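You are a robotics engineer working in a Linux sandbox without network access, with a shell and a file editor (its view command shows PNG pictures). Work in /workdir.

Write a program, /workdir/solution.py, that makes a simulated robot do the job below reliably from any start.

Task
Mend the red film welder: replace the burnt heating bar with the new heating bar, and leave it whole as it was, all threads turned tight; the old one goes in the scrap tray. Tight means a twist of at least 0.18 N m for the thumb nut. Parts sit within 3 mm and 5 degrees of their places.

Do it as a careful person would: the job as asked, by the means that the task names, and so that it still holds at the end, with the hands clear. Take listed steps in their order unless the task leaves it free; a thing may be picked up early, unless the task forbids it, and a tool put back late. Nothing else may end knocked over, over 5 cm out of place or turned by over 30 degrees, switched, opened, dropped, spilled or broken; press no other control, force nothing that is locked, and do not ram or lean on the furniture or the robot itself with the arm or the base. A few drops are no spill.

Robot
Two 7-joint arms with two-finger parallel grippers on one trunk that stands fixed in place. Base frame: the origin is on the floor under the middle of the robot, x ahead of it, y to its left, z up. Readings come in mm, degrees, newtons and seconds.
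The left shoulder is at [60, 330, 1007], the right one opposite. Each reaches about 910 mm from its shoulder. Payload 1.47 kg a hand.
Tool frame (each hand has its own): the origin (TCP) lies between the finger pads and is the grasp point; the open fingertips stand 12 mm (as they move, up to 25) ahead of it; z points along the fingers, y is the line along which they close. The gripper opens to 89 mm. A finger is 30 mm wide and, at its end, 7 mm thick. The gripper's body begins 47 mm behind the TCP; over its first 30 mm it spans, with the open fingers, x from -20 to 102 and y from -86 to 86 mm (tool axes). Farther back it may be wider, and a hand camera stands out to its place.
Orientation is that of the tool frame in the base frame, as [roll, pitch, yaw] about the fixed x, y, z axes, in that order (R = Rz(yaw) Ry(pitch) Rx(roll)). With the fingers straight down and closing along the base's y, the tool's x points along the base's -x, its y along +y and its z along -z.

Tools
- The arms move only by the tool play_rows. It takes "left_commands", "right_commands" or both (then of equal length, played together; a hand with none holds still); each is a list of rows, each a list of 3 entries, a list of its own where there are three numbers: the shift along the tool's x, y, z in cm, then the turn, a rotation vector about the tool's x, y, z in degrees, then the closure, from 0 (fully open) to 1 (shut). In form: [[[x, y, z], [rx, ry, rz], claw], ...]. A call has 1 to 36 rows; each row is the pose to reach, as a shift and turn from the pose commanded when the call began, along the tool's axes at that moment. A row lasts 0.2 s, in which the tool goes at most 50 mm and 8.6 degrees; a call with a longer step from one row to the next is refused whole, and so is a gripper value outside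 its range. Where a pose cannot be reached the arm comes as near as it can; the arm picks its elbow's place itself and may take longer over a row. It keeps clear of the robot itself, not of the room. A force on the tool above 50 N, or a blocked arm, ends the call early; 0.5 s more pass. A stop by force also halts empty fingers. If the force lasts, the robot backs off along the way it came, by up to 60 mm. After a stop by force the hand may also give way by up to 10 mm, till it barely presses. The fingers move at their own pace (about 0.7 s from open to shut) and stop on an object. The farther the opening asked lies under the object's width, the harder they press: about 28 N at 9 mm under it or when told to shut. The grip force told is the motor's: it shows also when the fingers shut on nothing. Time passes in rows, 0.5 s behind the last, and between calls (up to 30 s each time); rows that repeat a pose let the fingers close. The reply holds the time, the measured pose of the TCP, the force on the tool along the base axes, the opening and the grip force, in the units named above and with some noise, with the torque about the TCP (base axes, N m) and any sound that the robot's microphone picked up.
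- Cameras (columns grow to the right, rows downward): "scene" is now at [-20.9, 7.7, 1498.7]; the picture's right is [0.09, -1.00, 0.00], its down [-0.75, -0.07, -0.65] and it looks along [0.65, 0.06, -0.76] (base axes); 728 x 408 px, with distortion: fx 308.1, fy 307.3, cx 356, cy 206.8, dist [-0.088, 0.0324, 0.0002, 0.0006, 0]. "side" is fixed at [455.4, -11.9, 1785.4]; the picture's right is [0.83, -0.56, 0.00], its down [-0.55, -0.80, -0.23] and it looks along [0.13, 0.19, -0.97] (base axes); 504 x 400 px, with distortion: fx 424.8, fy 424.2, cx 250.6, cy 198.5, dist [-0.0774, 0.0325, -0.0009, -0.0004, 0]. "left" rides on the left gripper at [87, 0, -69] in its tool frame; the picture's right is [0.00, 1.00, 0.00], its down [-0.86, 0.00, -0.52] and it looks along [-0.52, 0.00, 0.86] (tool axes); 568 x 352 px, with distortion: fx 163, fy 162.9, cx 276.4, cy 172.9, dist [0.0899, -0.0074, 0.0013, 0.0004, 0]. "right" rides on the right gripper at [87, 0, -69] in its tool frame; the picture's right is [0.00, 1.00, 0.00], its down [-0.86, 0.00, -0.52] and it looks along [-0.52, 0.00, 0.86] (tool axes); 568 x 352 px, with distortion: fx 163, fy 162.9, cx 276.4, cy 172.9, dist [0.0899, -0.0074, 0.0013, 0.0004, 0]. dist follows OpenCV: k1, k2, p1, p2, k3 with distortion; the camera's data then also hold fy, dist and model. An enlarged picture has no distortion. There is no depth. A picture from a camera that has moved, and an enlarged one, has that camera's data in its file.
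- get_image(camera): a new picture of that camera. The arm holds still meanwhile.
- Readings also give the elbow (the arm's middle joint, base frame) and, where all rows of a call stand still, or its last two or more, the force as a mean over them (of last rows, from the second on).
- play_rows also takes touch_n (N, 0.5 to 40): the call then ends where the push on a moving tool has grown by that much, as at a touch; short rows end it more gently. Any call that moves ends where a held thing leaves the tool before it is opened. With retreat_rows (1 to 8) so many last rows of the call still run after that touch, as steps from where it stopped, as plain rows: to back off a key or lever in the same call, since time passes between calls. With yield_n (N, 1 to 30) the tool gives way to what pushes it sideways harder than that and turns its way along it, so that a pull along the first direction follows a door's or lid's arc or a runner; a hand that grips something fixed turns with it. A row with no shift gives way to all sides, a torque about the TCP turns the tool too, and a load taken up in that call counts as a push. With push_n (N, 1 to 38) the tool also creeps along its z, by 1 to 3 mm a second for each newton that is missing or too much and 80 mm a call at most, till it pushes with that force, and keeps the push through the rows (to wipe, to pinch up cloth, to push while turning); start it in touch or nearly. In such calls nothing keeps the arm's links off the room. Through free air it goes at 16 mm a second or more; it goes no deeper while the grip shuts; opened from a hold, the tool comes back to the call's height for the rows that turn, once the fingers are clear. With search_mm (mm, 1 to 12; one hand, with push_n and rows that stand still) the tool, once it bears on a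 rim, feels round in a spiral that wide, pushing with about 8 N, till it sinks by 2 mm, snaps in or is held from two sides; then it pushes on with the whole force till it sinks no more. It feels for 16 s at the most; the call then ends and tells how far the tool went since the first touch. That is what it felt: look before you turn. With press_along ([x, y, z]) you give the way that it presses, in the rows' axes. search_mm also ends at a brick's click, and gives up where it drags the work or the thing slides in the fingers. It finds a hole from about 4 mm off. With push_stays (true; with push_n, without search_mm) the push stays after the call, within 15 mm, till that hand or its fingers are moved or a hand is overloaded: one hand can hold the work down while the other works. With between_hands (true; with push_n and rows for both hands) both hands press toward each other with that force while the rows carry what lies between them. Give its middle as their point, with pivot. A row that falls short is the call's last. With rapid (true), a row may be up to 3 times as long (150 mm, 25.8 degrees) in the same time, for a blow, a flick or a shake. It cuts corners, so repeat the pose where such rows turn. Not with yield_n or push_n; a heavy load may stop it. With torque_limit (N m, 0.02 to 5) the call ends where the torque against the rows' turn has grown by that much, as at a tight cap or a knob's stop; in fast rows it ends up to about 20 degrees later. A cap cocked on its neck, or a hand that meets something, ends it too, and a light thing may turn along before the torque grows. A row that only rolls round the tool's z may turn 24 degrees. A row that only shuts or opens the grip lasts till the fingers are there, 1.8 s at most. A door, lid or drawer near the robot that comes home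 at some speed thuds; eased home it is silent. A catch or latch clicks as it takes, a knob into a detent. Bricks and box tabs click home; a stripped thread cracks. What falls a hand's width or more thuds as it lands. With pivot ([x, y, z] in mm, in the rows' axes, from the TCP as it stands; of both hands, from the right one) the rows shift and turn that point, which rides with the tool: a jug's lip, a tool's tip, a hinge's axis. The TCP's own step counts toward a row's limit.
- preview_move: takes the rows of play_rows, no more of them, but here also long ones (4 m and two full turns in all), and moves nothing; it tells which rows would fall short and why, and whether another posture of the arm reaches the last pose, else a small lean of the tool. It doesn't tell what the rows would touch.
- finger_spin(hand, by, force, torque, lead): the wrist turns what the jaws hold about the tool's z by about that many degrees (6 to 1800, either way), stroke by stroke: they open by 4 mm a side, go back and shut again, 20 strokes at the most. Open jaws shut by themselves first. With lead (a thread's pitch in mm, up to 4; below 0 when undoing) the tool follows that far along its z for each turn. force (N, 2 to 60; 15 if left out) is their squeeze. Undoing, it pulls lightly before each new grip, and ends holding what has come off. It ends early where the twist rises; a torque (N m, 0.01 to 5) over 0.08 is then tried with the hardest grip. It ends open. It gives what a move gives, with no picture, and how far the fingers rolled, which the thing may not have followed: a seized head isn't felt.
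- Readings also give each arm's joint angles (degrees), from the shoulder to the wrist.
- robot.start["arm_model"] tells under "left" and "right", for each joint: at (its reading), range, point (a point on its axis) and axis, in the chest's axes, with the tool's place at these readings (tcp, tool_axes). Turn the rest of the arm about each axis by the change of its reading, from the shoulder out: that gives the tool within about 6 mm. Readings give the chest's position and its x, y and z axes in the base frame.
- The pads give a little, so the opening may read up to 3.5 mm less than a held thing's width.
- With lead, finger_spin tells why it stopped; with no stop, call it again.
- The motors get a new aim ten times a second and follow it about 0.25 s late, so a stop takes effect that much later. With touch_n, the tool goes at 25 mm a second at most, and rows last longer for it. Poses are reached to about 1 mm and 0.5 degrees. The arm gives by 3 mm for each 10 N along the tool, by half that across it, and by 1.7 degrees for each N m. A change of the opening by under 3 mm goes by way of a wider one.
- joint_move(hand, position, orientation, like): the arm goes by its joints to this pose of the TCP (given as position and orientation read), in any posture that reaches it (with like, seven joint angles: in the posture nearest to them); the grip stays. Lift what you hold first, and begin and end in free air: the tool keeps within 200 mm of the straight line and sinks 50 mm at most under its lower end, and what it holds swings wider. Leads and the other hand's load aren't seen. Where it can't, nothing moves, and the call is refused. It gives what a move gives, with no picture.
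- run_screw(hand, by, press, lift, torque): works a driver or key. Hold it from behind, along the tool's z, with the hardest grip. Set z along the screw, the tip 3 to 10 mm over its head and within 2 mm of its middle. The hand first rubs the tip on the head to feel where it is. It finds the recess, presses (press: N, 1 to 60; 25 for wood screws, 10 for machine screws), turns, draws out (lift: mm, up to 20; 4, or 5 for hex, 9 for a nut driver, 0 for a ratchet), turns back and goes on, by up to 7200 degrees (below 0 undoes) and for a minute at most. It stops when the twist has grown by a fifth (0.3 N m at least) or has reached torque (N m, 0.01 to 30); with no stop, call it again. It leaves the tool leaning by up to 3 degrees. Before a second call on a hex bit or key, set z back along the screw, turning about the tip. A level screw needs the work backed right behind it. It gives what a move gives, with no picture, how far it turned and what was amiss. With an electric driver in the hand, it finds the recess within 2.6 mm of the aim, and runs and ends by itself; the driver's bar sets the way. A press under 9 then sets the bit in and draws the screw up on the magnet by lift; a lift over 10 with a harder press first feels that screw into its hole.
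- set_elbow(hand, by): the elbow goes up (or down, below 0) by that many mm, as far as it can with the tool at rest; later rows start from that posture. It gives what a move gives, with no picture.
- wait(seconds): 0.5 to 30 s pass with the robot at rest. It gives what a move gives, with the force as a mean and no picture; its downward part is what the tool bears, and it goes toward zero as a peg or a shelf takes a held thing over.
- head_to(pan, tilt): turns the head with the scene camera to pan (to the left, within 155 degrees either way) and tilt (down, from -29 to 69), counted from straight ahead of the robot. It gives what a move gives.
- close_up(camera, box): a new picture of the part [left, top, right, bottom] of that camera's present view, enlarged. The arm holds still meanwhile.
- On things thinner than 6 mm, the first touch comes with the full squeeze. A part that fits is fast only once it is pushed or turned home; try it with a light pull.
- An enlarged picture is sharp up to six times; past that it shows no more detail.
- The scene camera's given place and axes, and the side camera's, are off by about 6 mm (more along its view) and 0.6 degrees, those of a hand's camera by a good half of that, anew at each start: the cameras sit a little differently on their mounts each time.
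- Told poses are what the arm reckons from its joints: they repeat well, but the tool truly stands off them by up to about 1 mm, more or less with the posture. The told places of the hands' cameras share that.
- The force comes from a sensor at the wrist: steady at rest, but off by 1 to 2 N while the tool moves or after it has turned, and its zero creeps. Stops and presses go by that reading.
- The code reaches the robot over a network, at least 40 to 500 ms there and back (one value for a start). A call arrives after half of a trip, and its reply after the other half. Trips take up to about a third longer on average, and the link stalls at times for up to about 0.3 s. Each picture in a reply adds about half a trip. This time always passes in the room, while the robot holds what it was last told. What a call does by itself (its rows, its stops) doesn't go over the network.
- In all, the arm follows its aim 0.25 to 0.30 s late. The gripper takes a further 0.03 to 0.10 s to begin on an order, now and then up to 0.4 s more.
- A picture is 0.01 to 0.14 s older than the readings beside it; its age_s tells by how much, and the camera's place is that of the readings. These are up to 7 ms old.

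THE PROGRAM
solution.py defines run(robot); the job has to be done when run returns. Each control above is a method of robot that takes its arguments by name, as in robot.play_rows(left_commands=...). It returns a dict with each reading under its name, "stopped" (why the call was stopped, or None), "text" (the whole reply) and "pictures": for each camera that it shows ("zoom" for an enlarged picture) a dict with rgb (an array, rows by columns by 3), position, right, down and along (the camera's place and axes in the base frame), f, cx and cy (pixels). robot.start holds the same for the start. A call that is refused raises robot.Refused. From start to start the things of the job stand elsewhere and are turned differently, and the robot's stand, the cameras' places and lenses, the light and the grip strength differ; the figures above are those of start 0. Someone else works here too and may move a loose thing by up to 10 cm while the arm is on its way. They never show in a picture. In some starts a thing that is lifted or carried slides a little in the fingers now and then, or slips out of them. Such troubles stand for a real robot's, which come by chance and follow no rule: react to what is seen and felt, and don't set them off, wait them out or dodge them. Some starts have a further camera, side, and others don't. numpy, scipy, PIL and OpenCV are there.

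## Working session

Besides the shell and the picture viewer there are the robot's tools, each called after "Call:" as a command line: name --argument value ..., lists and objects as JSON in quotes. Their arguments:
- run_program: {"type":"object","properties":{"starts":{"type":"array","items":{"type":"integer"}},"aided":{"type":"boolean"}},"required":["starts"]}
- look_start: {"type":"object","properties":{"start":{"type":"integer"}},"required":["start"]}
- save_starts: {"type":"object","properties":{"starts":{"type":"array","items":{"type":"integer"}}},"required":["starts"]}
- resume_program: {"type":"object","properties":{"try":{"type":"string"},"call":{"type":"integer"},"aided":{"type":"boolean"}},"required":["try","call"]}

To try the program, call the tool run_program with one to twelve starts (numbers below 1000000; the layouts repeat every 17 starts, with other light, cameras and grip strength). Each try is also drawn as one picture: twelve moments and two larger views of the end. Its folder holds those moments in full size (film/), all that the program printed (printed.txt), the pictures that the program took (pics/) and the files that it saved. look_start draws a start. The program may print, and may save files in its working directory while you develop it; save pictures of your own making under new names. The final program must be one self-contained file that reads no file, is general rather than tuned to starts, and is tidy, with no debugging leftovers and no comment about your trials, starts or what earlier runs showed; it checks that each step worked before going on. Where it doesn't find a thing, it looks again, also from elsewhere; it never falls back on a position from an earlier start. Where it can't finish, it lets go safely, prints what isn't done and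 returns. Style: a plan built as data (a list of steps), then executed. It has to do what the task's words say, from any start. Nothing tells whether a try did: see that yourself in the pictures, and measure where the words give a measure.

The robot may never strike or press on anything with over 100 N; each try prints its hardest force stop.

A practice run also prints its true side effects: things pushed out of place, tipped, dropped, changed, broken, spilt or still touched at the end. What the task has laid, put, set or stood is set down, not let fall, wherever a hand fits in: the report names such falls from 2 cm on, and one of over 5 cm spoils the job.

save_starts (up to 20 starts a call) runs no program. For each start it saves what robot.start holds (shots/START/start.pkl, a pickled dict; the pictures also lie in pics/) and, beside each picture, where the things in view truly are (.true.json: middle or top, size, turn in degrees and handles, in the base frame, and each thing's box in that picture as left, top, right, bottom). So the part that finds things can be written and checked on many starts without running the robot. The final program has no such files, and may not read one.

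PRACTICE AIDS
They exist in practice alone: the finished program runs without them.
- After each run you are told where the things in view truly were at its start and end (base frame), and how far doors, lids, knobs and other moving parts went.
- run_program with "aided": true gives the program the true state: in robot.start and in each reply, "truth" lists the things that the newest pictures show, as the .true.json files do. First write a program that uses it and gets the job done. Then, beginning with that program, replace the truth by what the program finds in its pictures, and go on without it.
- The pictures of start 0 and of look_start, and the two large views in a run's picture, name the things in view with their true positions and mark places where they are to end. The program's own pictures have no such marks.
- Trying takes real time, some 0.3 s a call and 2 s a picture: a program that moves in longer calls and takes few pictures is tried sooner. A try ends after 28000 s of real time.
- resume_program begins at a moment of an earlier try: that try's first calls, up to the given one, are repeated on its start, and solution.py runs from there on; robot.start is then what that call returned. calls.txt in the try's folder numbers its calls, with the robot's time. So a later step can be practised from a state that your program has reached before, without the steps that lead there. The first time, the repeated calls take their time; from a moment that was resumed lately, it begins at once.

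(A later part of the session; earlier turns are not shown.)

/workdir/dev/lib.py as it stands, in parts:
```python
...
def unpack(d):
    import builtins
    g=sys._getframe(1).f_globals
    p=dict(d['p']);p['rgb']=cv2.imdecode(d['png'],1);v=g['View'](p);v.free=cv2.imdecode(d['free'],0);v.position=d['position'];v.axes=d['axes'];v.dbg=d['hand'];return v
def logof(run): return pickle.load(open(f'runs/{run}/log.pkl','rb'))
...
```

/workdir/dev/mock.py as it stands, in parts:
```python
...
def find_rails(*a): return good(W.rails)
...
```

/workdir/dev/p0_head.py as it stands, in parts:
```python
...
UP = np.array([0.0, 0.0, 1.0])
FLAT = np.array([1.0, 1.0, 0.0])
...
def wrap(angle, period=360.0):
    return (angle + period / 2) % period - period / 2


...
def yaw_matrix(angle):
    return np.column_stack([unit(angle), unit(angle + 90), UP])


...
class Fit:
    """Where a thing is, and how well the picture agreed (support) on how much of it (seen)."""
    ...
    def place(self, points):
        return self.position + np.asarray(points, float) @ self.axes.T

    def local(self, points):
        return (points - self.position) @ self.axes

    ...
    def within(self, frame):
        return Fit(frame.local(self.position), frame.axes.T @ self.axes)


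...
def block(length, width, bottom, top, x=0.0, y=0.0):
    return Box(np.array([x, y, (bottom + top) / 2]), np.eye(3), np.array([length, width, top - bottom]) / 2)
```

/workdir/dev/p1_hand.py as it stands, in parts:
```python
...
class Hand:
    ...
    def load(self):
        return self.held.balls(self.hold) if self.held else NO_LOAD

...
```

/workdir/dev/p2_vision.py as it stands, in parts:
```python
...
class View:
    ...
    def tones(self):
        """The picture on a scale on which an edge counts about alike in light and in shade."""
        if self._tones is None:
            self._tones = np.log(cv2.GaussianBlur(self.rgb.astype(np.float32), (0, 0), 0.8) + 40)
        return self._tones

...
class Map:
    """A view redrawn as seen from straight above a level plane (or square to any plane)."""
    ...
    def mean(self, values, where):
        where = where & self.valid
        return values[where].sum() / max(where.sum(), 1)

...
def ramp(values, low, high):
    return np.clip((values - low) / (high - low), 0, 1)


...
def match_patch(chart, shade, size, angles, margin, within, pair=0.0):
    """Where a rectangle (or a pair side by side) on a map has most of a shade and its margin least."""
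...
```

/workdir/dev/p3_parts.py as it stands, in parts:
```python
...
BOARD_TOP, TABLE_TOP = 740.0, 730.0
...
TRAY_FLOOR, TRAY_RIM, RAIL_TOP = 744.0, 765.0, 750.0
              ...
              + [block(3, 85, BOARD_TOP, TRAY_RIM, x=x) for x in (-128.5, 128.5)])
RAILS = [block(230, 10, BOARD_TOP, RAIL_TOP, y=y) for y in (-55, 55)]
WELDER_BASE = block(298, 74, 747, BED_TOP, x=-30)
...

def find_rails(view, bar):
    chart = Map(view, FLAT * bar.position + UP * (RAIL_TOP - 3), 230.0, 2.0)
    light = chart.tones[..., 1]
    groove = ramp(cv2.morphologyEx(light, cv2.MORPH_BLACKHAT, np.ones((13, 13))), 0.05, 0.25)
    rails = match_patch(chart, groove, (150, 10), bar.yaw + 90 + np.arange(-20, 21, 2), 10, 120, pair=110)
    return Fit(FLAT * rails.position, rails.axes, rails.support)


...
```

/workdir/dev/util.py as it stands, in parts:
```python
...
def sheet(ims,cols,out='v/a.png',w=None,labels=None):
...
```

View /workdir/v/a.png

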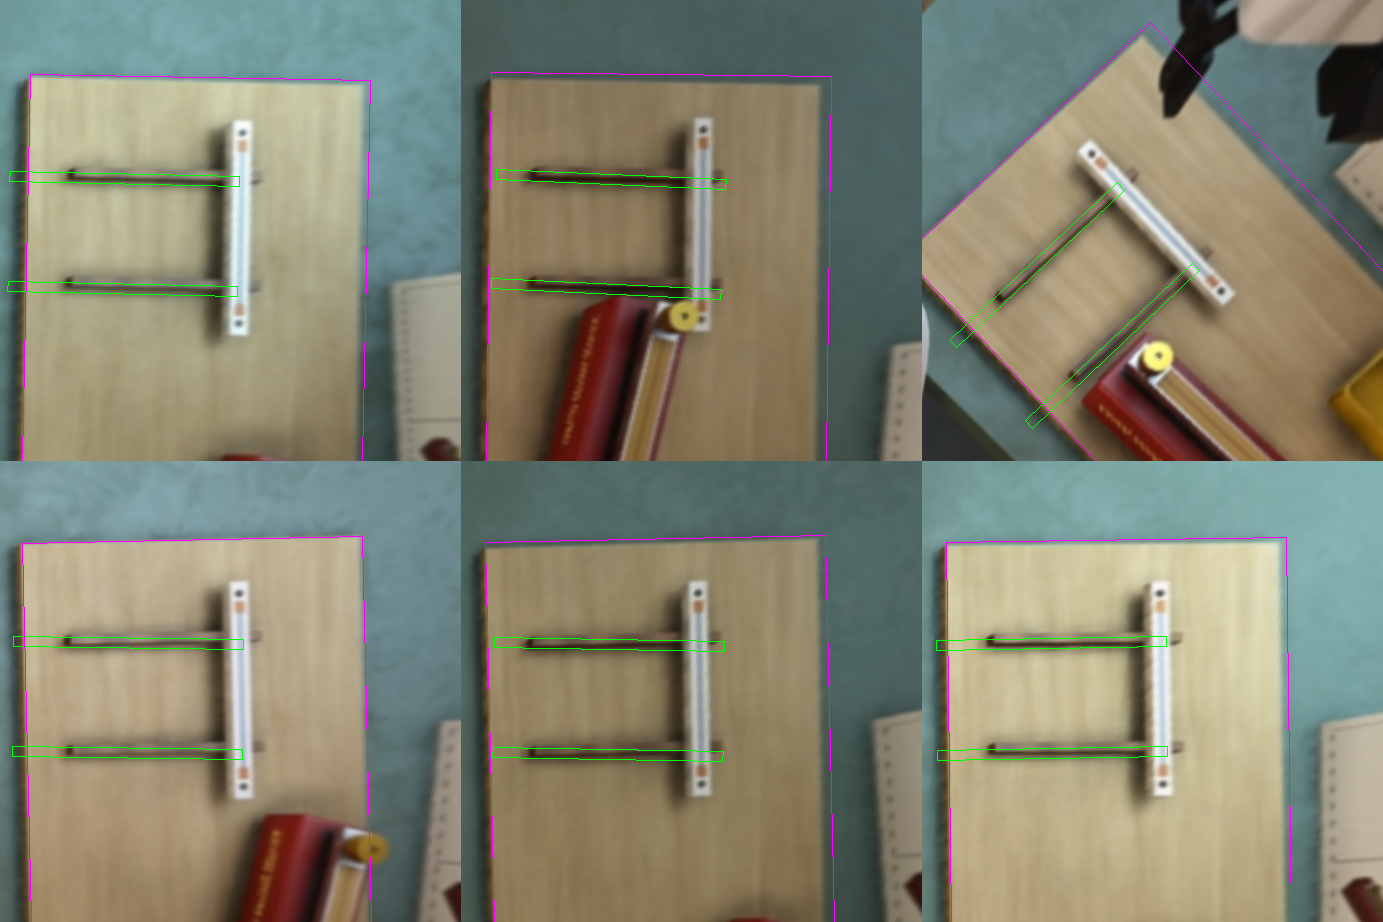

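```bash
cd /workdir; ./py <<'E'
from dev.lib import *
load('p0_head','p2_vision','p1_hand','p3_parts','p4_bench')
def find_rails2(view, bar):
    chart = Map(view, FLAT * bar.position + UP * (RAIL_TOP - 3), 230.0, 2.0)
    light = chart.tones[..., 1]
    groove = ramp(cv2.morphologyEx(light, cv2.MORPH_BLACKHAT, np.ones((13, 13))), 0.05, 0.25)
    rails = match_patch(chart, groove, (190, 10), bar.yaw + 90 + np.arange(-20, 21, 2), 10, 120, pair=110)
    return Fit(FLAT * rails.position, rails.axes, rails.support),groove
ims=[]
for run in sorted(glob.glob('runs/028_*')+glob.glob('runs/017_*')+glob.glob('runs/021_*')):
    run=run[5:]
    try: L=logof(run)
    except Exception: continue
    e=[e for e in L if e[0]=='find_rails']
    if not e: continue
    e=e[0]
    b=[e for e in L if e[0]=='find_board'][-1]
    v=unpack(e[2][0]); bar=Fit(e[2][1][1],e[2][1][2]); r,g=find_rails2(v,bar); board=Fit(b[3][1],b[3][2])
    print(run,r.within(board).position.round()[:2],round(wrap(r.yaw-board.yaw-90,180),1),round(r.support,2),'bar',bar.within(board).position.round()[:2], end=' | ' if len(ims)%2==0 else '\n')
    ims.append(np.dstack([(g*255).astype(np.uint8)]*3))
sheet(ims[:18],6)
E
```

```text
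017_start10 [-279.   64.] 0.1 0.56 bar [-286.  -34.] | 017_start11 [-272.   63.] 2.1 0.51 bar [-278.  -34.]
017_start12 [-290.   60.] 1.9 0.63 bar [-296.  -34.] | 017_start14 [-278.   66.] 0.2 0.54 bar [-284.  -32.]
017_start15 [-283.   42.] 1.9 0.45 bar [-288.  -30.] | 017_start16 [-283.   67.] 2.0 0.48 bar [-288.  -34.]
017_start2 [-281.   65.] 0.1 0.47 bar [-287.  -35.] | 017_start3 [-282.   39.] -0.0 0.53 bar [-288.  -31.]
017_start4 [-282.   65.] 1.6 0.49 bar [-295.  -38.] | 017_start5 [-282.   64.] 2.2 0.45 bar [-287.  -32.]
017_start7 [-281.   66.] 0.1 0.52 bar [-286.  -32.] | 017_start8 [-281.   64.] 0.1 0.54 bar [-287.  -34.]
021_start18 [-281.   63.] 0.0 0.55 bar [-287.  -33.] | 021_start19 [-288.   49.] 1.9 0.48 bar [-291.  -33.]
021_start21 [-281.   64.] 2.0 0.56 bar [-287.  -34.] | 021_start22 [-283.   64.] -0.0 0.46 bar [-287.  -34.]
021_start23 [-285.   59.] 0.2 0.53 bar [-291.  -37.] | 021_start24 [-282.   36.] 0.1 0.5 bar [-288.  -32.]
021_start25 [-281.   63.] 2.0 0.43 bar [-286.  -33.] | 021_start26 [-283.   64.] -0.2 0.45 bar [-289.  -34.]
021_start28 [-280.   64.] -0.0 0.55 bar [-288.  -34.] | 021_start29 [-279.   64.] 0.2 0.54 bar [-285.  -32.]
021_start3 [-281.   61.] 0.0 0.54 bar [-287.  -31.] | 021_start33 [-277.   35.] 0.1 0.51 bar [-282.  -33.]
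028_start36 [-284.   64.] 1.9 0.45 bar [-288.  -34.] | 028_start37 [-282.   64.] -0.1 0.52 bar [-288.  -32.]
028_start38 [-280.   63.] 1.9 0.54 bar [-285.  -32.] | 028_start40 [-290.   61.] 3.9 0.5 bar [-293.  -36.]
028_start41 [-284.   64.] 1.8 0.5 bar [-287.  -32.] | 028_start42 [-297.   59.] 1.9 0.54 bar [-306.  -37.]
028_start43 [-285.   37.] -0.2 0.37 bar [-288.  -29.] | 028_start44 [-281.   64.] 2.2 0.49 bar [-287.  -32.]
028_start45 [-277.   66.] 0.1 0.54 bar [-284.  -34.] | 028_start47 [-283.   64.] 2.0 0.47 bar [-287.  -34.]
028_start49 [-281.   65.] 0.1 0.51 bar [-287.  -33.] | 028_start50 [-282.   62.] -0.1 0.52 bar [-288.  -34.]
```

View /workdir/v/a.png

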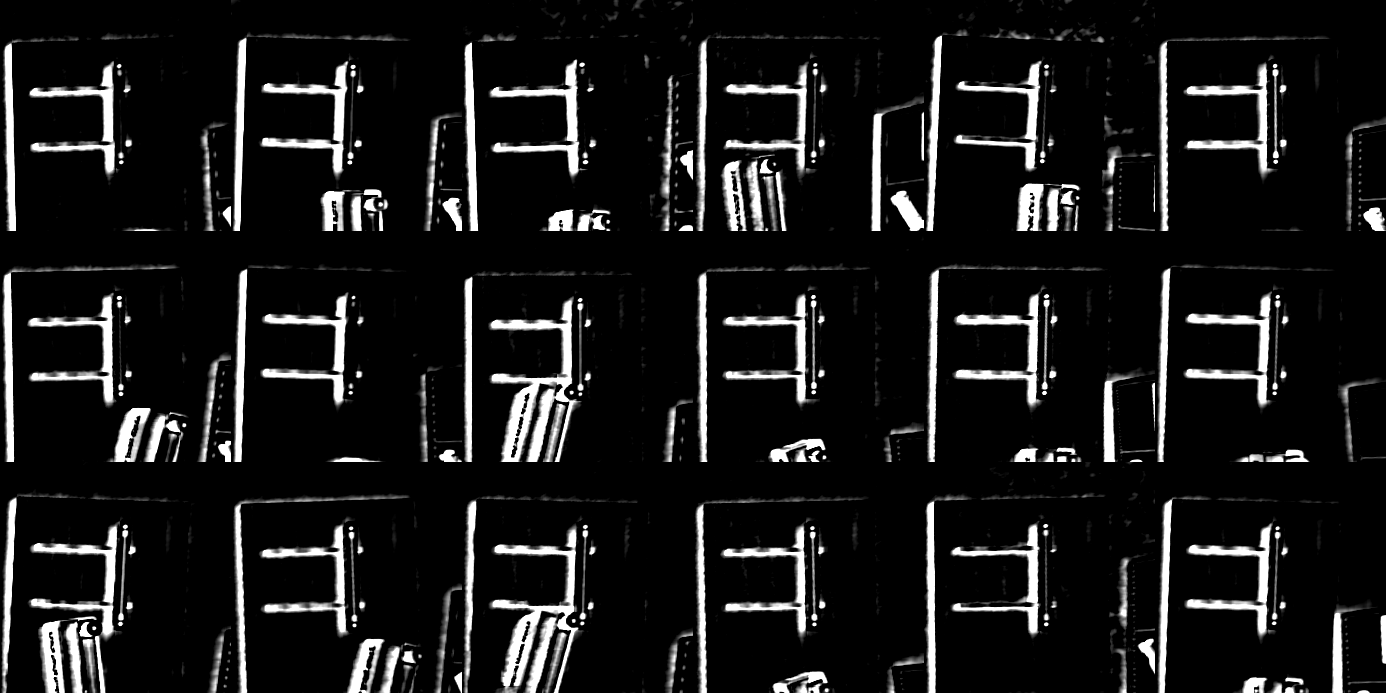

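```bash
cd /workdir; ./py <<'E'
from dev.ed import *
sub(P,'''RAILS = [block(230, 10, BOARD_TOP, RAIL_TOP, y=y) for y in (-55, 55)]''','''RAILS = [block(190, 10, BOARD_TOP, RAIL_TOP, y=y) for y in (-55, 55)]''')
sub(P,'''def find_rails(view, bar):
''','''def find_rails(view, bar):
    """The rails show as two dark lines. The bar hides one end of them, so they are placed by the other."""
''')
sub(P,'''    return Fit(FLAT * rails.position, rails.axes, rails.support)
''','''    rails.axes = yaw_matrix(rails.yaw + 180 * (rails.local(bar.position)[0] > 0))
    along, across, _ = np.moveaxis(rails.local(chart.points), -1, 0)
    steps = np.arange(0, 120, 2)
    dark = np.array([chart.mean(groove, (np.abs(np.abs(across) - 55) < 5) & (np.abs(along - step) < 2)) for step in steps])
    end = steps[np.cumsum(dark - 0.5 * dark[:10].mean()).argmax()]
    return Fit(FLAT * rails.place([end - RAILS[0].half[0], 0, 0]), rails.axes, rails.support)
''')
from dev.lib import *
load('p0_head','p2_vision','p1_hand','p3_parts','p4_bench')
n=0
for run in sorted(glob.glob('runs/028_*')+glob.glob('runs/017_*')+glob.glob('runs/021_*')):
    run=run[5:]
    try: L=logof(run)
    except Exception: continue
    e=[e for e in L if e[0]=='find_rails']
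    if not e: continue
    e=e[0]
    b=[e for e in L if e[0]=='find_board'][-1]
    v=unpack(e[2][0]); bar=Fit(e[2][1][1],e[2][1][2]); r=find_rails(v,bar); board=Fit(b[3][1],b[3][2])
    n+=1;print(run[-7:],r.within(board).position.round()[:2],r.local(bar.position).round()[:2], end=' | ' if n%3 else '\n')
E
grep -n "RAILS\|rails" dev/mock.py
```

```text
start10 [-278.   41.] [-75.   8.] | start11 [-271.   40.] [-73.  10.] | start12 [-289.   43.] [-77.  10.]
start14 [-278.   37.] [-69.   6.] | start15 [-283.   41.] [-71.   8.] | start16 [-282.   38.] [-71.   8.]
_start2 [-281.   42.] [-77.   6.] | _start3 [-282.   40.] [-71.   6.] | _start4 [-281.   40.] [-77.  16.]
_start5 [-281.   41.] [-73.   8.] | _start7 [-280.   39.] [-71.   6.] | _start8 [-281.   39.] [-73.   6.]
start18 [-281.   40.] [-73.   6.] | start19 [-288.   40.] [-73.   6.] | start21 [-280.   39.] [-73.  10.]
start22 [-283.   39.] [-73.   4.] | start23 [-285.   42.] [-79.   6.] | start24 [-282.   37.] [-69.   6.]
start25 [-282.   38.] [-71.   4.] | start26 [-283.   43.] [-77.   6.] | start28 [-280.   43.] [-77.   8.]
start29 [-279.   41.] [-73.   6.] | _start3 [-281.   40.] [-71.   6.] | start33 [-277.   38.] [-71.   6.]
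start36 [-283.   41.] [-75.   8.] | start37 [-282.   41.] [-73.   6.] | start38 [-279.   42.] [-73.   8.]
start40 [-290.   39.] [-75.   6.] | start41 [-283.   41.] [-73.   6.] | start42 [-296.   40.] [-77.  12.]
start43 [-285.   42.] [-71.   2.] | start44 [-280.   41.] [-73.  10.] | start45 [-277.   39.] [-73.   8.]
start47 [-282.   39.] [-73.   8.] | start49 [-281.   40.] [-73.   6.] | start50 [-282.   39.] [-73.   6.]
16:        s.rails=level(nb.position-88*unit(nb.yaw+90),nb.yaw+90)
39:        if RAILS[0].on(s.rails).distance(s.rails.place([0,-55,745])*0+f.position*FLAT+UP*745)<100 and abs(s.rails.local(f.position)[1])<45 and 'nut' not in name: return 750
73:def find_rails(*a): return good(W.rails)
99:    for b in RAILS: dr(b.on(W.rails),(100,50,0))
```

```bash
cd /workdir; cat > tt.sh <<'X'
#!/bin/sh
# tt.sh RUN PATTERN [lines] [skip]: compact trace from a pattern on, without plain moves
awk -v s="$2" 'index($0,s){on=1} on' runs/$1/trace.txt | grep -v "< look_from\|< fetch\|> look_from\| find \[\|search_part\|> measure_in_space\|< measure_in_space\|measure_lying\|sightings\| camera \[\|< measure_anew" | sed 's/  */ /g; s/ t0.0 s0.00\/0.00//g; s/ s0.00\/0.00//g; s/Fit//g; s/\[ /[/g; s/ \]/]/g; s/stopped in row/row/; s/ T \[.*\] *$//; s/thumb nut at the hinge/inner/g; s/outer thumb nut/outer/g; s/ heating bar//g; s/\[left, right\], .*\] ->/->/; s/, .press_along.*}/}/' | grep -v " c[0-9]* [lr] n[0-9]* \[" | cut -c1-150 | tail -n +${4:-1} | head -${3:-60}
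X
chmod +x tt.sh; grep -n "DROP\|STEP" runs/028_start38/trace.txt | head -30; ./tt.sh 028_start38 "STEP 3 " 400 | awk '/DROP/{on=1} on' | head -50
```

```text
8:    0.0 STEP 0 call 2
26:    5.7 STEP 1 call 10
60:   37.0 STEP 2 call 27
137:  153.0 STEP 3 call 61
212:  255.9 DROP thumb nut at the hinge [ 728.04 -339.59  868.66    8.27    0.      0.  ]
225:  261.9 STEP 3 call 101
300:  301.0 STEP 3 call 119
345:  319.4 STEP 3 call 129
390:  337.5 STEP 3 call 139
435:  354.9 STEP 3 call 149
 255.9 DROP inner [728.04 -339.59 868.66 8.27 0. 0.]
 259.0 truth thumb nut [711.0, -390.0, 747.0] -42.0 0
 259.0 truth thumb nut [744.0, -344.0, 747.0] 2.0 0
 260.5 truth thumb nut [711.0, -390.0, 747.0] -42.0 0
 260.5 truth thumb nut [744.0, -344.0, 747.0] 2.0 0
 260.5 ! set_down the inner slipped out of the fingers
 260.5 ! lay_aside the inner slipped out of the fingers
 260.5 > recover []
 261.9 truth thumb nut [711.0, -390.0, 747.0] -42.0 0
 261.9 truth thumb nut [744.0, -344.0, 747.0] 2.0 0
 261.9 STEP 3 call 101
 261.9 > lay_aside [inner]
 261.9 > refind [inner]
 263.4 truth thumb nut [711.0, -390.0, 747.0] -42.0 0
 263.4 truth thumb nut [744.0, -344.0, 747.0] 2.0 0
 263.4 truth thumb nut [711.0, -390.0, 747.0] -42.0 0
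 263.4 truth thumb nut [744.0, -344.0, 747.0] 2.0 0
 263.4 > measure_anew [right, inner, ([713.79 -389.06 755.38] y0.7)]
 265.8 truth thumb nut [711.0, -390.0, 747.0] -42.0 0
 265.8 truth thumb nut [744.0, -344.0, 747.0] 2.0 0
 265.8 truth thumb nut [711.0, -390.0, 747.0] -42.0 0
 265.8 truth thumb nut [744.0, -344.0, 747.0] 2.0 0
 267.4 truth thumb nut [711.0, -390.0, 747.0] -42.0 0
 267.4 truth thumb nut [744.0, -344.0, 747.0] 2.0 0
 267.4 truth thumb nut [711.0, -390.0, 747.0] -42.0 0
 267.4 truth thumb nut [744.0, -344.0, 747.0] 2.0 0
 268.9 truth thumb nut [711.0, -390.0, 747.0] -42.0 0
 268.9 truth thumb nut [744.0, -344.0, 747.0] 2.0 0
 268.9 truth thumb nut [711.0, -390.0, 747.0] -42.0 0
 268.9 truth thumb nut [744.0, -344.0, 747.0] 2.0 0
 268.9 #24 search_pose ([712.15 -389.54 753.68] y167.8 t0.6 s0.94/0.61) cpu 7.7
 268.9 FOUND inner bench [712.1 -389.6 746.7] y-12 t1 askew true ([711.0, -390.0, 747.0], -42.0, 0)
 268.9 > fetch [inner, .]
 268.9 < plan_fetch [inner, -> Carry(110 right hold ([-0. 0. 12.8] y15.0 t180.0) to ([746.35 -463.46 754.] y-29.3) ) cpu 1.0
 268.9 > pick [right, inner, ([-0. 0. 12.8] y15.0 t180.0)]
 268.9 > locate_part [right, inner, [712.27 -389.49 806.48 2.78 -0.55 -0.22]]
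 268.9 > measure_anew [right, inner, ([712.15 -389.54 753.68] y-12.2 t0.6)]
 279.2 truth thumb nut [711.0, -390.0, 747.0] -42.0 0
 279.2 truth thumb nut [744.0, -344.0, 747.0] 2.0 0
 279.2 truth thumb nut [711.0, -390.0, 747.0] -42.0 0
 279.2 truth thumb nut [744.0, -344.0, 747.0] 2.0 0
 281.5 truth thumb nut [711.0, -390.0, 747.0] -42.0 0
 281.5 truth thumb nut [744.0, -344.0, 747.0] 2.0 0
 281.5 truth thumb nut [711.0, -390.0, 747.0] -42.0 0
 281.5 truth thumb nut [744.0, -344.0, 747.0] 2.0 0
 283.8 truth thumb nut [711.0, -390.0, 747.0] -42.0 0
 283.8 truth thumb nut [744.0, -344.0, 747.0] 2.0 0
 283.8 truth thumb nut [711.0, -390.0, 747.0] -42.0 0
 283.8 truth thumb nut [744.0, -344.0, 747.0] 2.0 0
 283.8 #25 search_pose ([711.79 -389.75 753.6] y78.7 t0.6 s0.94/0.61) cpu 8.5
```

```bash
cd /workdir; sed -i 's/nb.position-88\*/nb.position-73*/' dev/mock.py; sed -i 's/^awk -v s="$2" /awk -v s="$2" /; s/grep -v "< look_from/grep -v "${T:-truth}\\|< look_from/' tt.sh; grep -n "release\|truth thumb" runs/028_start38/trace.txt | sed 's/  */ /g' | awk '!s[$3 $4 $5 $6 $7 $8]++' | tail -12; ./tt.sh 028_start38 "283.8" 32
```

```text
132: 150.5 truth thumb nut [744.0, -344.0, 747.0] 1.0 0
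134: 150.5 > release [right, Fit([ 745.02 -343.28 754. ] y-59.4 t0.0 s0.00/0.00)]
158: 169.7 truth thumb nut [686.0, -61.0, 808.0] -136.0 0
164: 182.3 truth thumb nut [686.0, -61.0, 809.0] 164.0 0
173: 201.3 truth thumb nut [686.0, -61.0, 810.0] -106.0 0
179: 213.7 truth thumb nut [686.0, -61.0, 811.0] -165.0 0
188: 232.3 truth thumb nut [686.0, -61.0, 812.0] -75.0 0
194: 245.2 truth thumb nut [686.0, -61.0, 813.0] -135.0 0
200: 252.7 truth thumb nut [686.0, -61.0, 814.0] 15.0 0
204: 255.0 truth thumb nut [687.0, -61.0, 846.0] 15.0 0
206: 255.9 truth thumb nut [686.0, -62.0, 854.0] 15.0 0
214: 259.0 truth thumb nut [711.0, -390.0, 747.0] -42.0 0
 283.8 #25 search_pose ([711.79 -389.75 753.6] y78.7 t0.6 s0.94/0.61) cpu 8.5
 283.8 < locate_part -> True cpu 8.7
 283.8 > take [right, inner, [711.89 -389.66 766.4 3.67 -0.51 -0.38], 44]
 297.0 c117 r n8 {'touch_n': 6.0} [711.5, -390.0, 773.8] [179.6, 0.6, 3.4] g44.0/0 F [-0.6, 0.4, 1.3]
 298.7 ! take the fingers met something beside the inner
 298.7 ! pick the fingers met something beside the inner
 298.7 ! fetch the fingers met something beside the inner
 298.7 ! lay_aside the fingers met something beside the inner
 298.7 > recover []
 301.0 STEP 3 call 119
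 301.0 > lay_aside [inner]
 301.0 > fetch [inner, .]
 301.0 < plan_fetch [inner, -> Carry(110 right hold ([-0. 0. 12.8] y15.0 t180.0) to ([746.35 -463.46 754.] y-29.3) ) 
 301.0 > pick [right, inner, ([-0. 0. 12.8] y15.0 t180.0)]
 301.0 > locate_part [right, inner, [711.89 -389.66 806.4 3.67 -0.51 -0.38]]
 301.0 > measure_anew [right, inner, ([711.79 -389.75 753.6] y-101.3 t0.6)]
 307.5 #26 search_pose ([712.13 -389.53 753.71] y78.1 t0.5 s0.95/0.61) cpu 4.1
 307.5 < locate_part -> True cpu 4.2
 307.5 > take [right, inner, [712.24 -389.52 766.51 3.12 -0.52 0.], 44]
 315.5 c127 r n8 {'touch_n': 6.0} [711.7, -390.4, 773.7] [179.8, 0.6, 3.1] g44.0/0 F [-0.2, 1.1, 1.1]
 317.1 ! take the fingers met something beside the inner
 317.1 ! pick the fingers met something beside the inner
 317.1 ! fetch the fingers met something beside the inner
 317.1 ! lay_aside the fingers met something beside the inner
 317.1 > recover []
 319.4 STEP 3 call 129
 319.4 > lay_aside [inner]
 319.4 > fetch [inner, .]
 319.4 < plan_fetch [inner, -> Carry(110 right hold ([-0. 0. 12.8] y15.0 t180.0) to ([746.35 -463.46 754.] y-29.3) ) cpu 1.3
 319.4 > pick [right, inner, ([-0. 0. 12.8] y15.0 t180.0)]
 319.4 > locate_part [right, inner, [712.24 -389.52 806.51 3.12 -0.52 0.]]
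 319.4 > measure_anew [right, inner, ([712.13 -389.53 753.71] y-101.9 t0.5)]
```

```bash
cd /workdir; grep -n "DROP\|STEP\|FOUND" runs/028_start43/trace.txt | cut -c1-200| sed 's/  */ /g' | head -24; echo;  ./tt.sh 028_start43 "STEP 7" 12; echo; grep -n "DROP\|STEP\|FOUND" runs/028_start47/trace.txt | cut -c1-200| sed 's/  */ /g' | tail -14;
```

```text
7: 0.0 STEP 0 call 2
25: 7.9 STEP 1 call 10
61: 38.2 STEP 2 call 28
147: 154.3 STEP 3 call 67
234: 267.8 DROP thumb nut at the hinge [ 458.74 -519.61 870.37 -30.12 0. 0. ]
242: 273.3 STEP 3 call 115
257: 280.1 FOUND thumb nut at the hinge bench [ 445.8 -522.7 747. ] y-41 t0 INV true ([446.0, -524.0, 747.0], -11.0, 180)
314: 335.5 STEP 4 call 150
342: 347.6 DROP bar cover [ 479.92 -468.48 866. 45.07 -0. 0. ]
351: 353.8 STEP 4 call 162
366: 373.9 FOUND bar cover bench [ 475.4 -453.6 749. ] y-139 t3 askew true ([475.0, -455.0, 749.0], -139.0, 3)
406: 428.3 STEP 4 call 191
408: 428.3 STEP 5 call 191
432: 440.5 DROP burnt heating bar [ 641.11 -364.64 895. -23.4 0. 0. ]
440: 446.7 STEP 5 call 202
455: 467.9 FOUND burnt heating bar bench [ 505.3 -426.4 748. ] y-139 t90 askew true ([640.0, -370.0, 778.0], 157.0, 6)
542: 642.5 FOUND burnt heating bar bench [ 639.5 -368.4 778. ] y158 t5 askew true ([640.0, -370.0, 778.0], 157.0, 6)
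600: 686.1 STEP 6 call 298
626: 697.2 DROP new heating bar [ 408.87 -611.75 841. 47.44 -0. 0. ]
634: 701.0 STEP 6 call 309
649: 717.2 FOUND new heating bar bench [ 408.6 -611. 754. ] y-133 t0 true ([408.0, -613.0, 754.0], -133.0, 0)
697: 753.1 STEP 7 call 337
706: 755.6 STEP 7 call 339
713: 755.6 STEP 7 call 339

 753.1 STEP 7 call 337
 753.1 > fit_on_studs [bar cover]
 753.1 > fetch [bar cover, .]
 753.1 < plan_fetch [bar cover, -> Carry(inf None hold None to None ) 
 753.1 ! fetch the bar cover is out of reach
 753.1 ! fit_on_studs the bar cover is out of reach
 753.1 > recover []
 755.6 STEP 7 call 339
 755.6 > fit_on_studs [bar cover]
 755.6 > fetch [bar cover, .]
 755.6 < plan_fetch [bar cover, -> Carry(inf None hold None to None ) 
 755.6 ! fetch the bar cover is out of reach

405: 477.5 STEP 5 call 175
461: 525.4 STEP 6 call 196
590: 642.0 STEP 7 call 252
610: 653.9 DROP bar cover [612.85 160.33 805.64 -89.8 0. 0. ]
622: 663.3 STEP 7 call 264
637: 686.9 FOUND bar cover bench [612.9 160.3 744. ] y-90 t0 true ([612.0, 160.0, 744.0], -90.0, 0)
685: 731.9 STEP 8 call 292
708: 746.7 DROP thumb nut at the hinge [608.79 456.31 872.77 -28.16 -0. 0. ]
717: 754.9 STEP 8 call 302
732: 765.3 FOUND thumb nut at the hinge bench [599.5 374.1 747.4] y-68 t2 askew true ([599.0, 373.0, 751.0], 51.0, 180)
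776: 815.4 STEP 8 call 331
790: 815.4 STEP 8 call 331
804: 815.4 STEP 8 call 331
818: 815.4 STEP 8 call 331
```

```bash
cd /workdir; ./tt.sh 028_start43 " 353.8 STEP" 24; echo; T=xxxx ./tt.sh 028_start47 " 754.9 STEP" 200 | grep -v "truth \(burnt\|new\|bar\|red\|scrap\)" | awk '/truth/{k=$2$3$4$5$6$7$8$9; if(s[k]++)next} 1' | head -44
```

```text
 353.8 STEP 4 call 162
 353.8 > lay_aside [bar cover]
 353.8 > refind [bar cover]
 355.6 > measure_anew [right, bar cover, ([475.05 -454.53 752.48] y40.4)]
 373.9 #33 search_pose ([475.58 -453.56 752.98] y41.1 t2.9 s0.71/0.62) cpu 6.3
 373.9 FOUND bar cover bench [475.4 -453.6 749.] y-139 t3 askew true ([475.0, -455.0, 749.0], -139.0, 3)
 373.9 > fetch [bar cover, .]
 373.9 < plan_fetch [bar cover, -> Carry(inf None hold None to None ) 
 373.9 > nudge [bar cover]
 373.9 < plan_nudge [bar cover, [left, right]] -> [right, [475.38 -453.59 778.64 -48.9 -0. 0.], [22.5 38.97 0.]] 
 387.4 c172 r n13 {'touch_n': 3.0} [475.0, -453.7, 777.2] [-179.9, 0.0, -48.8] g0.0/23 F [0.2, -0.3, 0.6]
 390.4 c173 r n12 {'push_n': 4.0} [498.2, -415.8, 771.7] [-179.9, 0.0, -48.8] g0.0/23 F [-1.6, -1.1, 4.6]
 392.0 > measure_anew [right, bar cover, ([498.08 -414.59 752.98] y-138.9 t2.9)]
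 396.9 #34 search_pose ([490.71 -431.94 747.96] y-138.8 t2.0 s0.71/0.62) cpu 5.3
 396.9 < plan_fetch [bar cover, -> Carry(inf None hold None to None ) 
 396.9 > nudge [bar cover]
 396.9 < plan_nudge [bar cover, [left, right]] -> [right, [490.71 -431.94 773. -48.83 -0. 0.], [11. 19.05 0.]] 
 409.3 c182 r n13 {'touch_n': 3.0} [489.9, -432.3, 771.8] [-180.0, 0.2, -48.8] g0.0/23 F [0.1, 0.1, -0.2]
 411.1 c183 r n6 {'push_n': 4.0} [501.8, -414.3, 771.9] [180.0, 0.0, -48.8] g0.0/22 F [-0.7, -1.2, 4.5]
 412.7 > measure_anew [right, bar cover, ([501.71 -412.89 748.] y-138.8)]
 416.9 #35 search_pose ([501.78 -416.91 747.78] y-138.9 t2.5 s0.70/0.62) cpu 8.6
 416.9 < plan_fetch [bar cover, -> Carry(inf None hold None to None ) 
 416.9 ! fetch the bar cover is out of reach
 416.9 ! lay_aside the bar cover is out of reach

 754.9 STEP 8 call 302
 754.9 > fit_on_studs [inner]
 754.9 > refind [inner]
 757.0 > measure_anew [left, inner, ([600.83 374.85 755.84] y0.2)]
 765.3 #70 search_pose ([599.74 373.93 754.39] y-68.4 t2.3 s0.85/0.55) cpu 4.6
 765.3 FOUND inner bench [599.5 374.1 747.4] y-68 t2 askew true ([599.0, 373.0, 751.0], 51.0, 180)
 765.3 > fetch [inner, .]
 765.3 < plan_fetch [inner, -> Carry(inf None hold None to None ) 
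 765.3 > nudge [inner]
 765.3 < plan_nudge [inner, [left, right]] -> [left, [588.61 375.67 779.96 -8.38 -0. 0.], [11. 19.05 0.]] 
 775.8 c312 l n13 {'touch_n': 3.0} [588.2, 375.1, 782.4] [179.9, 0.2, -8.2] g0.0/22 F [-0.6, -0.7, 0.9]
 775.8 truth thumb nut [599.0, 374.0, 751.0] 51.0 180
 778.0 c313 l n6 {'push_n': 4.0} [599.5, 393.7, 782.3] [179.9, 0.2, -8.3] g0.0/23 F [-0.8, -1.3, 3.2]
 778.0 truth thumb nut [606.0, 384.0, 751.0] 51.0 180
 779.9 > measure_anew [left, inner, ([610.74 392.98 754.39] y-68.4 t2.3)]
 786.0 #71 search_pose ([606.93 384.33 744.11] y21.5 t179.9 s0.83/0.73) cpu 4.7
 786.0 < plan_fetch [inner, -> Carry(inf None hold None to None ) 
 786.0 > nudge [inner]
 786.0 < plan_nudge [inner, [left, right]] -> [left, [596.07 385.94 783. -8.54 -0. 0.], [3.82 21.67 0.]] 
 796.9 c322 l n13 {'touch_n': 3.0} [595.7, 386.3, 782.2] [180.0, 0.0, -8.4] g0.0/23 F [-0.1, 0.4, 0.7]
 799.0 c323 l n6 {'push_n': 4.0} [600.0, 407.4, 782.2] [179.8, -0.1, -8.5] g0.0/23 F [-0.6, -1.4, 3.4]
 799.0 truth thumb nut [610.0, 397.0, 751.0] 51.0 180
 801.8 > measure_anew [left, inner, ([610.76 405.97 758.] y21.5)]
 808.7 #72 search_pose ([610.3 397.94 743.84] y81.3 t178.6 s0.81/0.73) cpu 4.6
 808.7 < plan_fetch [inner, -> Carry(inf None hold None to None ) 
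 808.7 > nudge [inner]
 808.7 ! plan_nudge the inner is out of reach
 808.7 ! nudge the inner is out of reach
 808.7 ! fetch the inner is out of reach
 808.7 ! fit_on_studs the inner is out of reach
 808.7 > recover []
 815.4 STEP 8 call 331
 815.4 > fit_on_studs [inner]
 815.4 > turn_over [inner]
 815.4 > lay_between_hands [inner]
 815.4 > fetch [inner, .]
 815.4 < plan_fetch [inner, -> Carry(inf None hold None to None ) 
 815.4 > nudge [inner]
 815.4 ! plan_nudge the inner is out of reach
 815.4 ! nudge the inner is out of reach
 815.4 ! fetch the inner is out of reach
 815.4 ! lay_between_hands the inner is out of reach
 815.4 ! turn_over the inner is out of reach
 815.4 ! fit_on_studs the inner is out of reach
```

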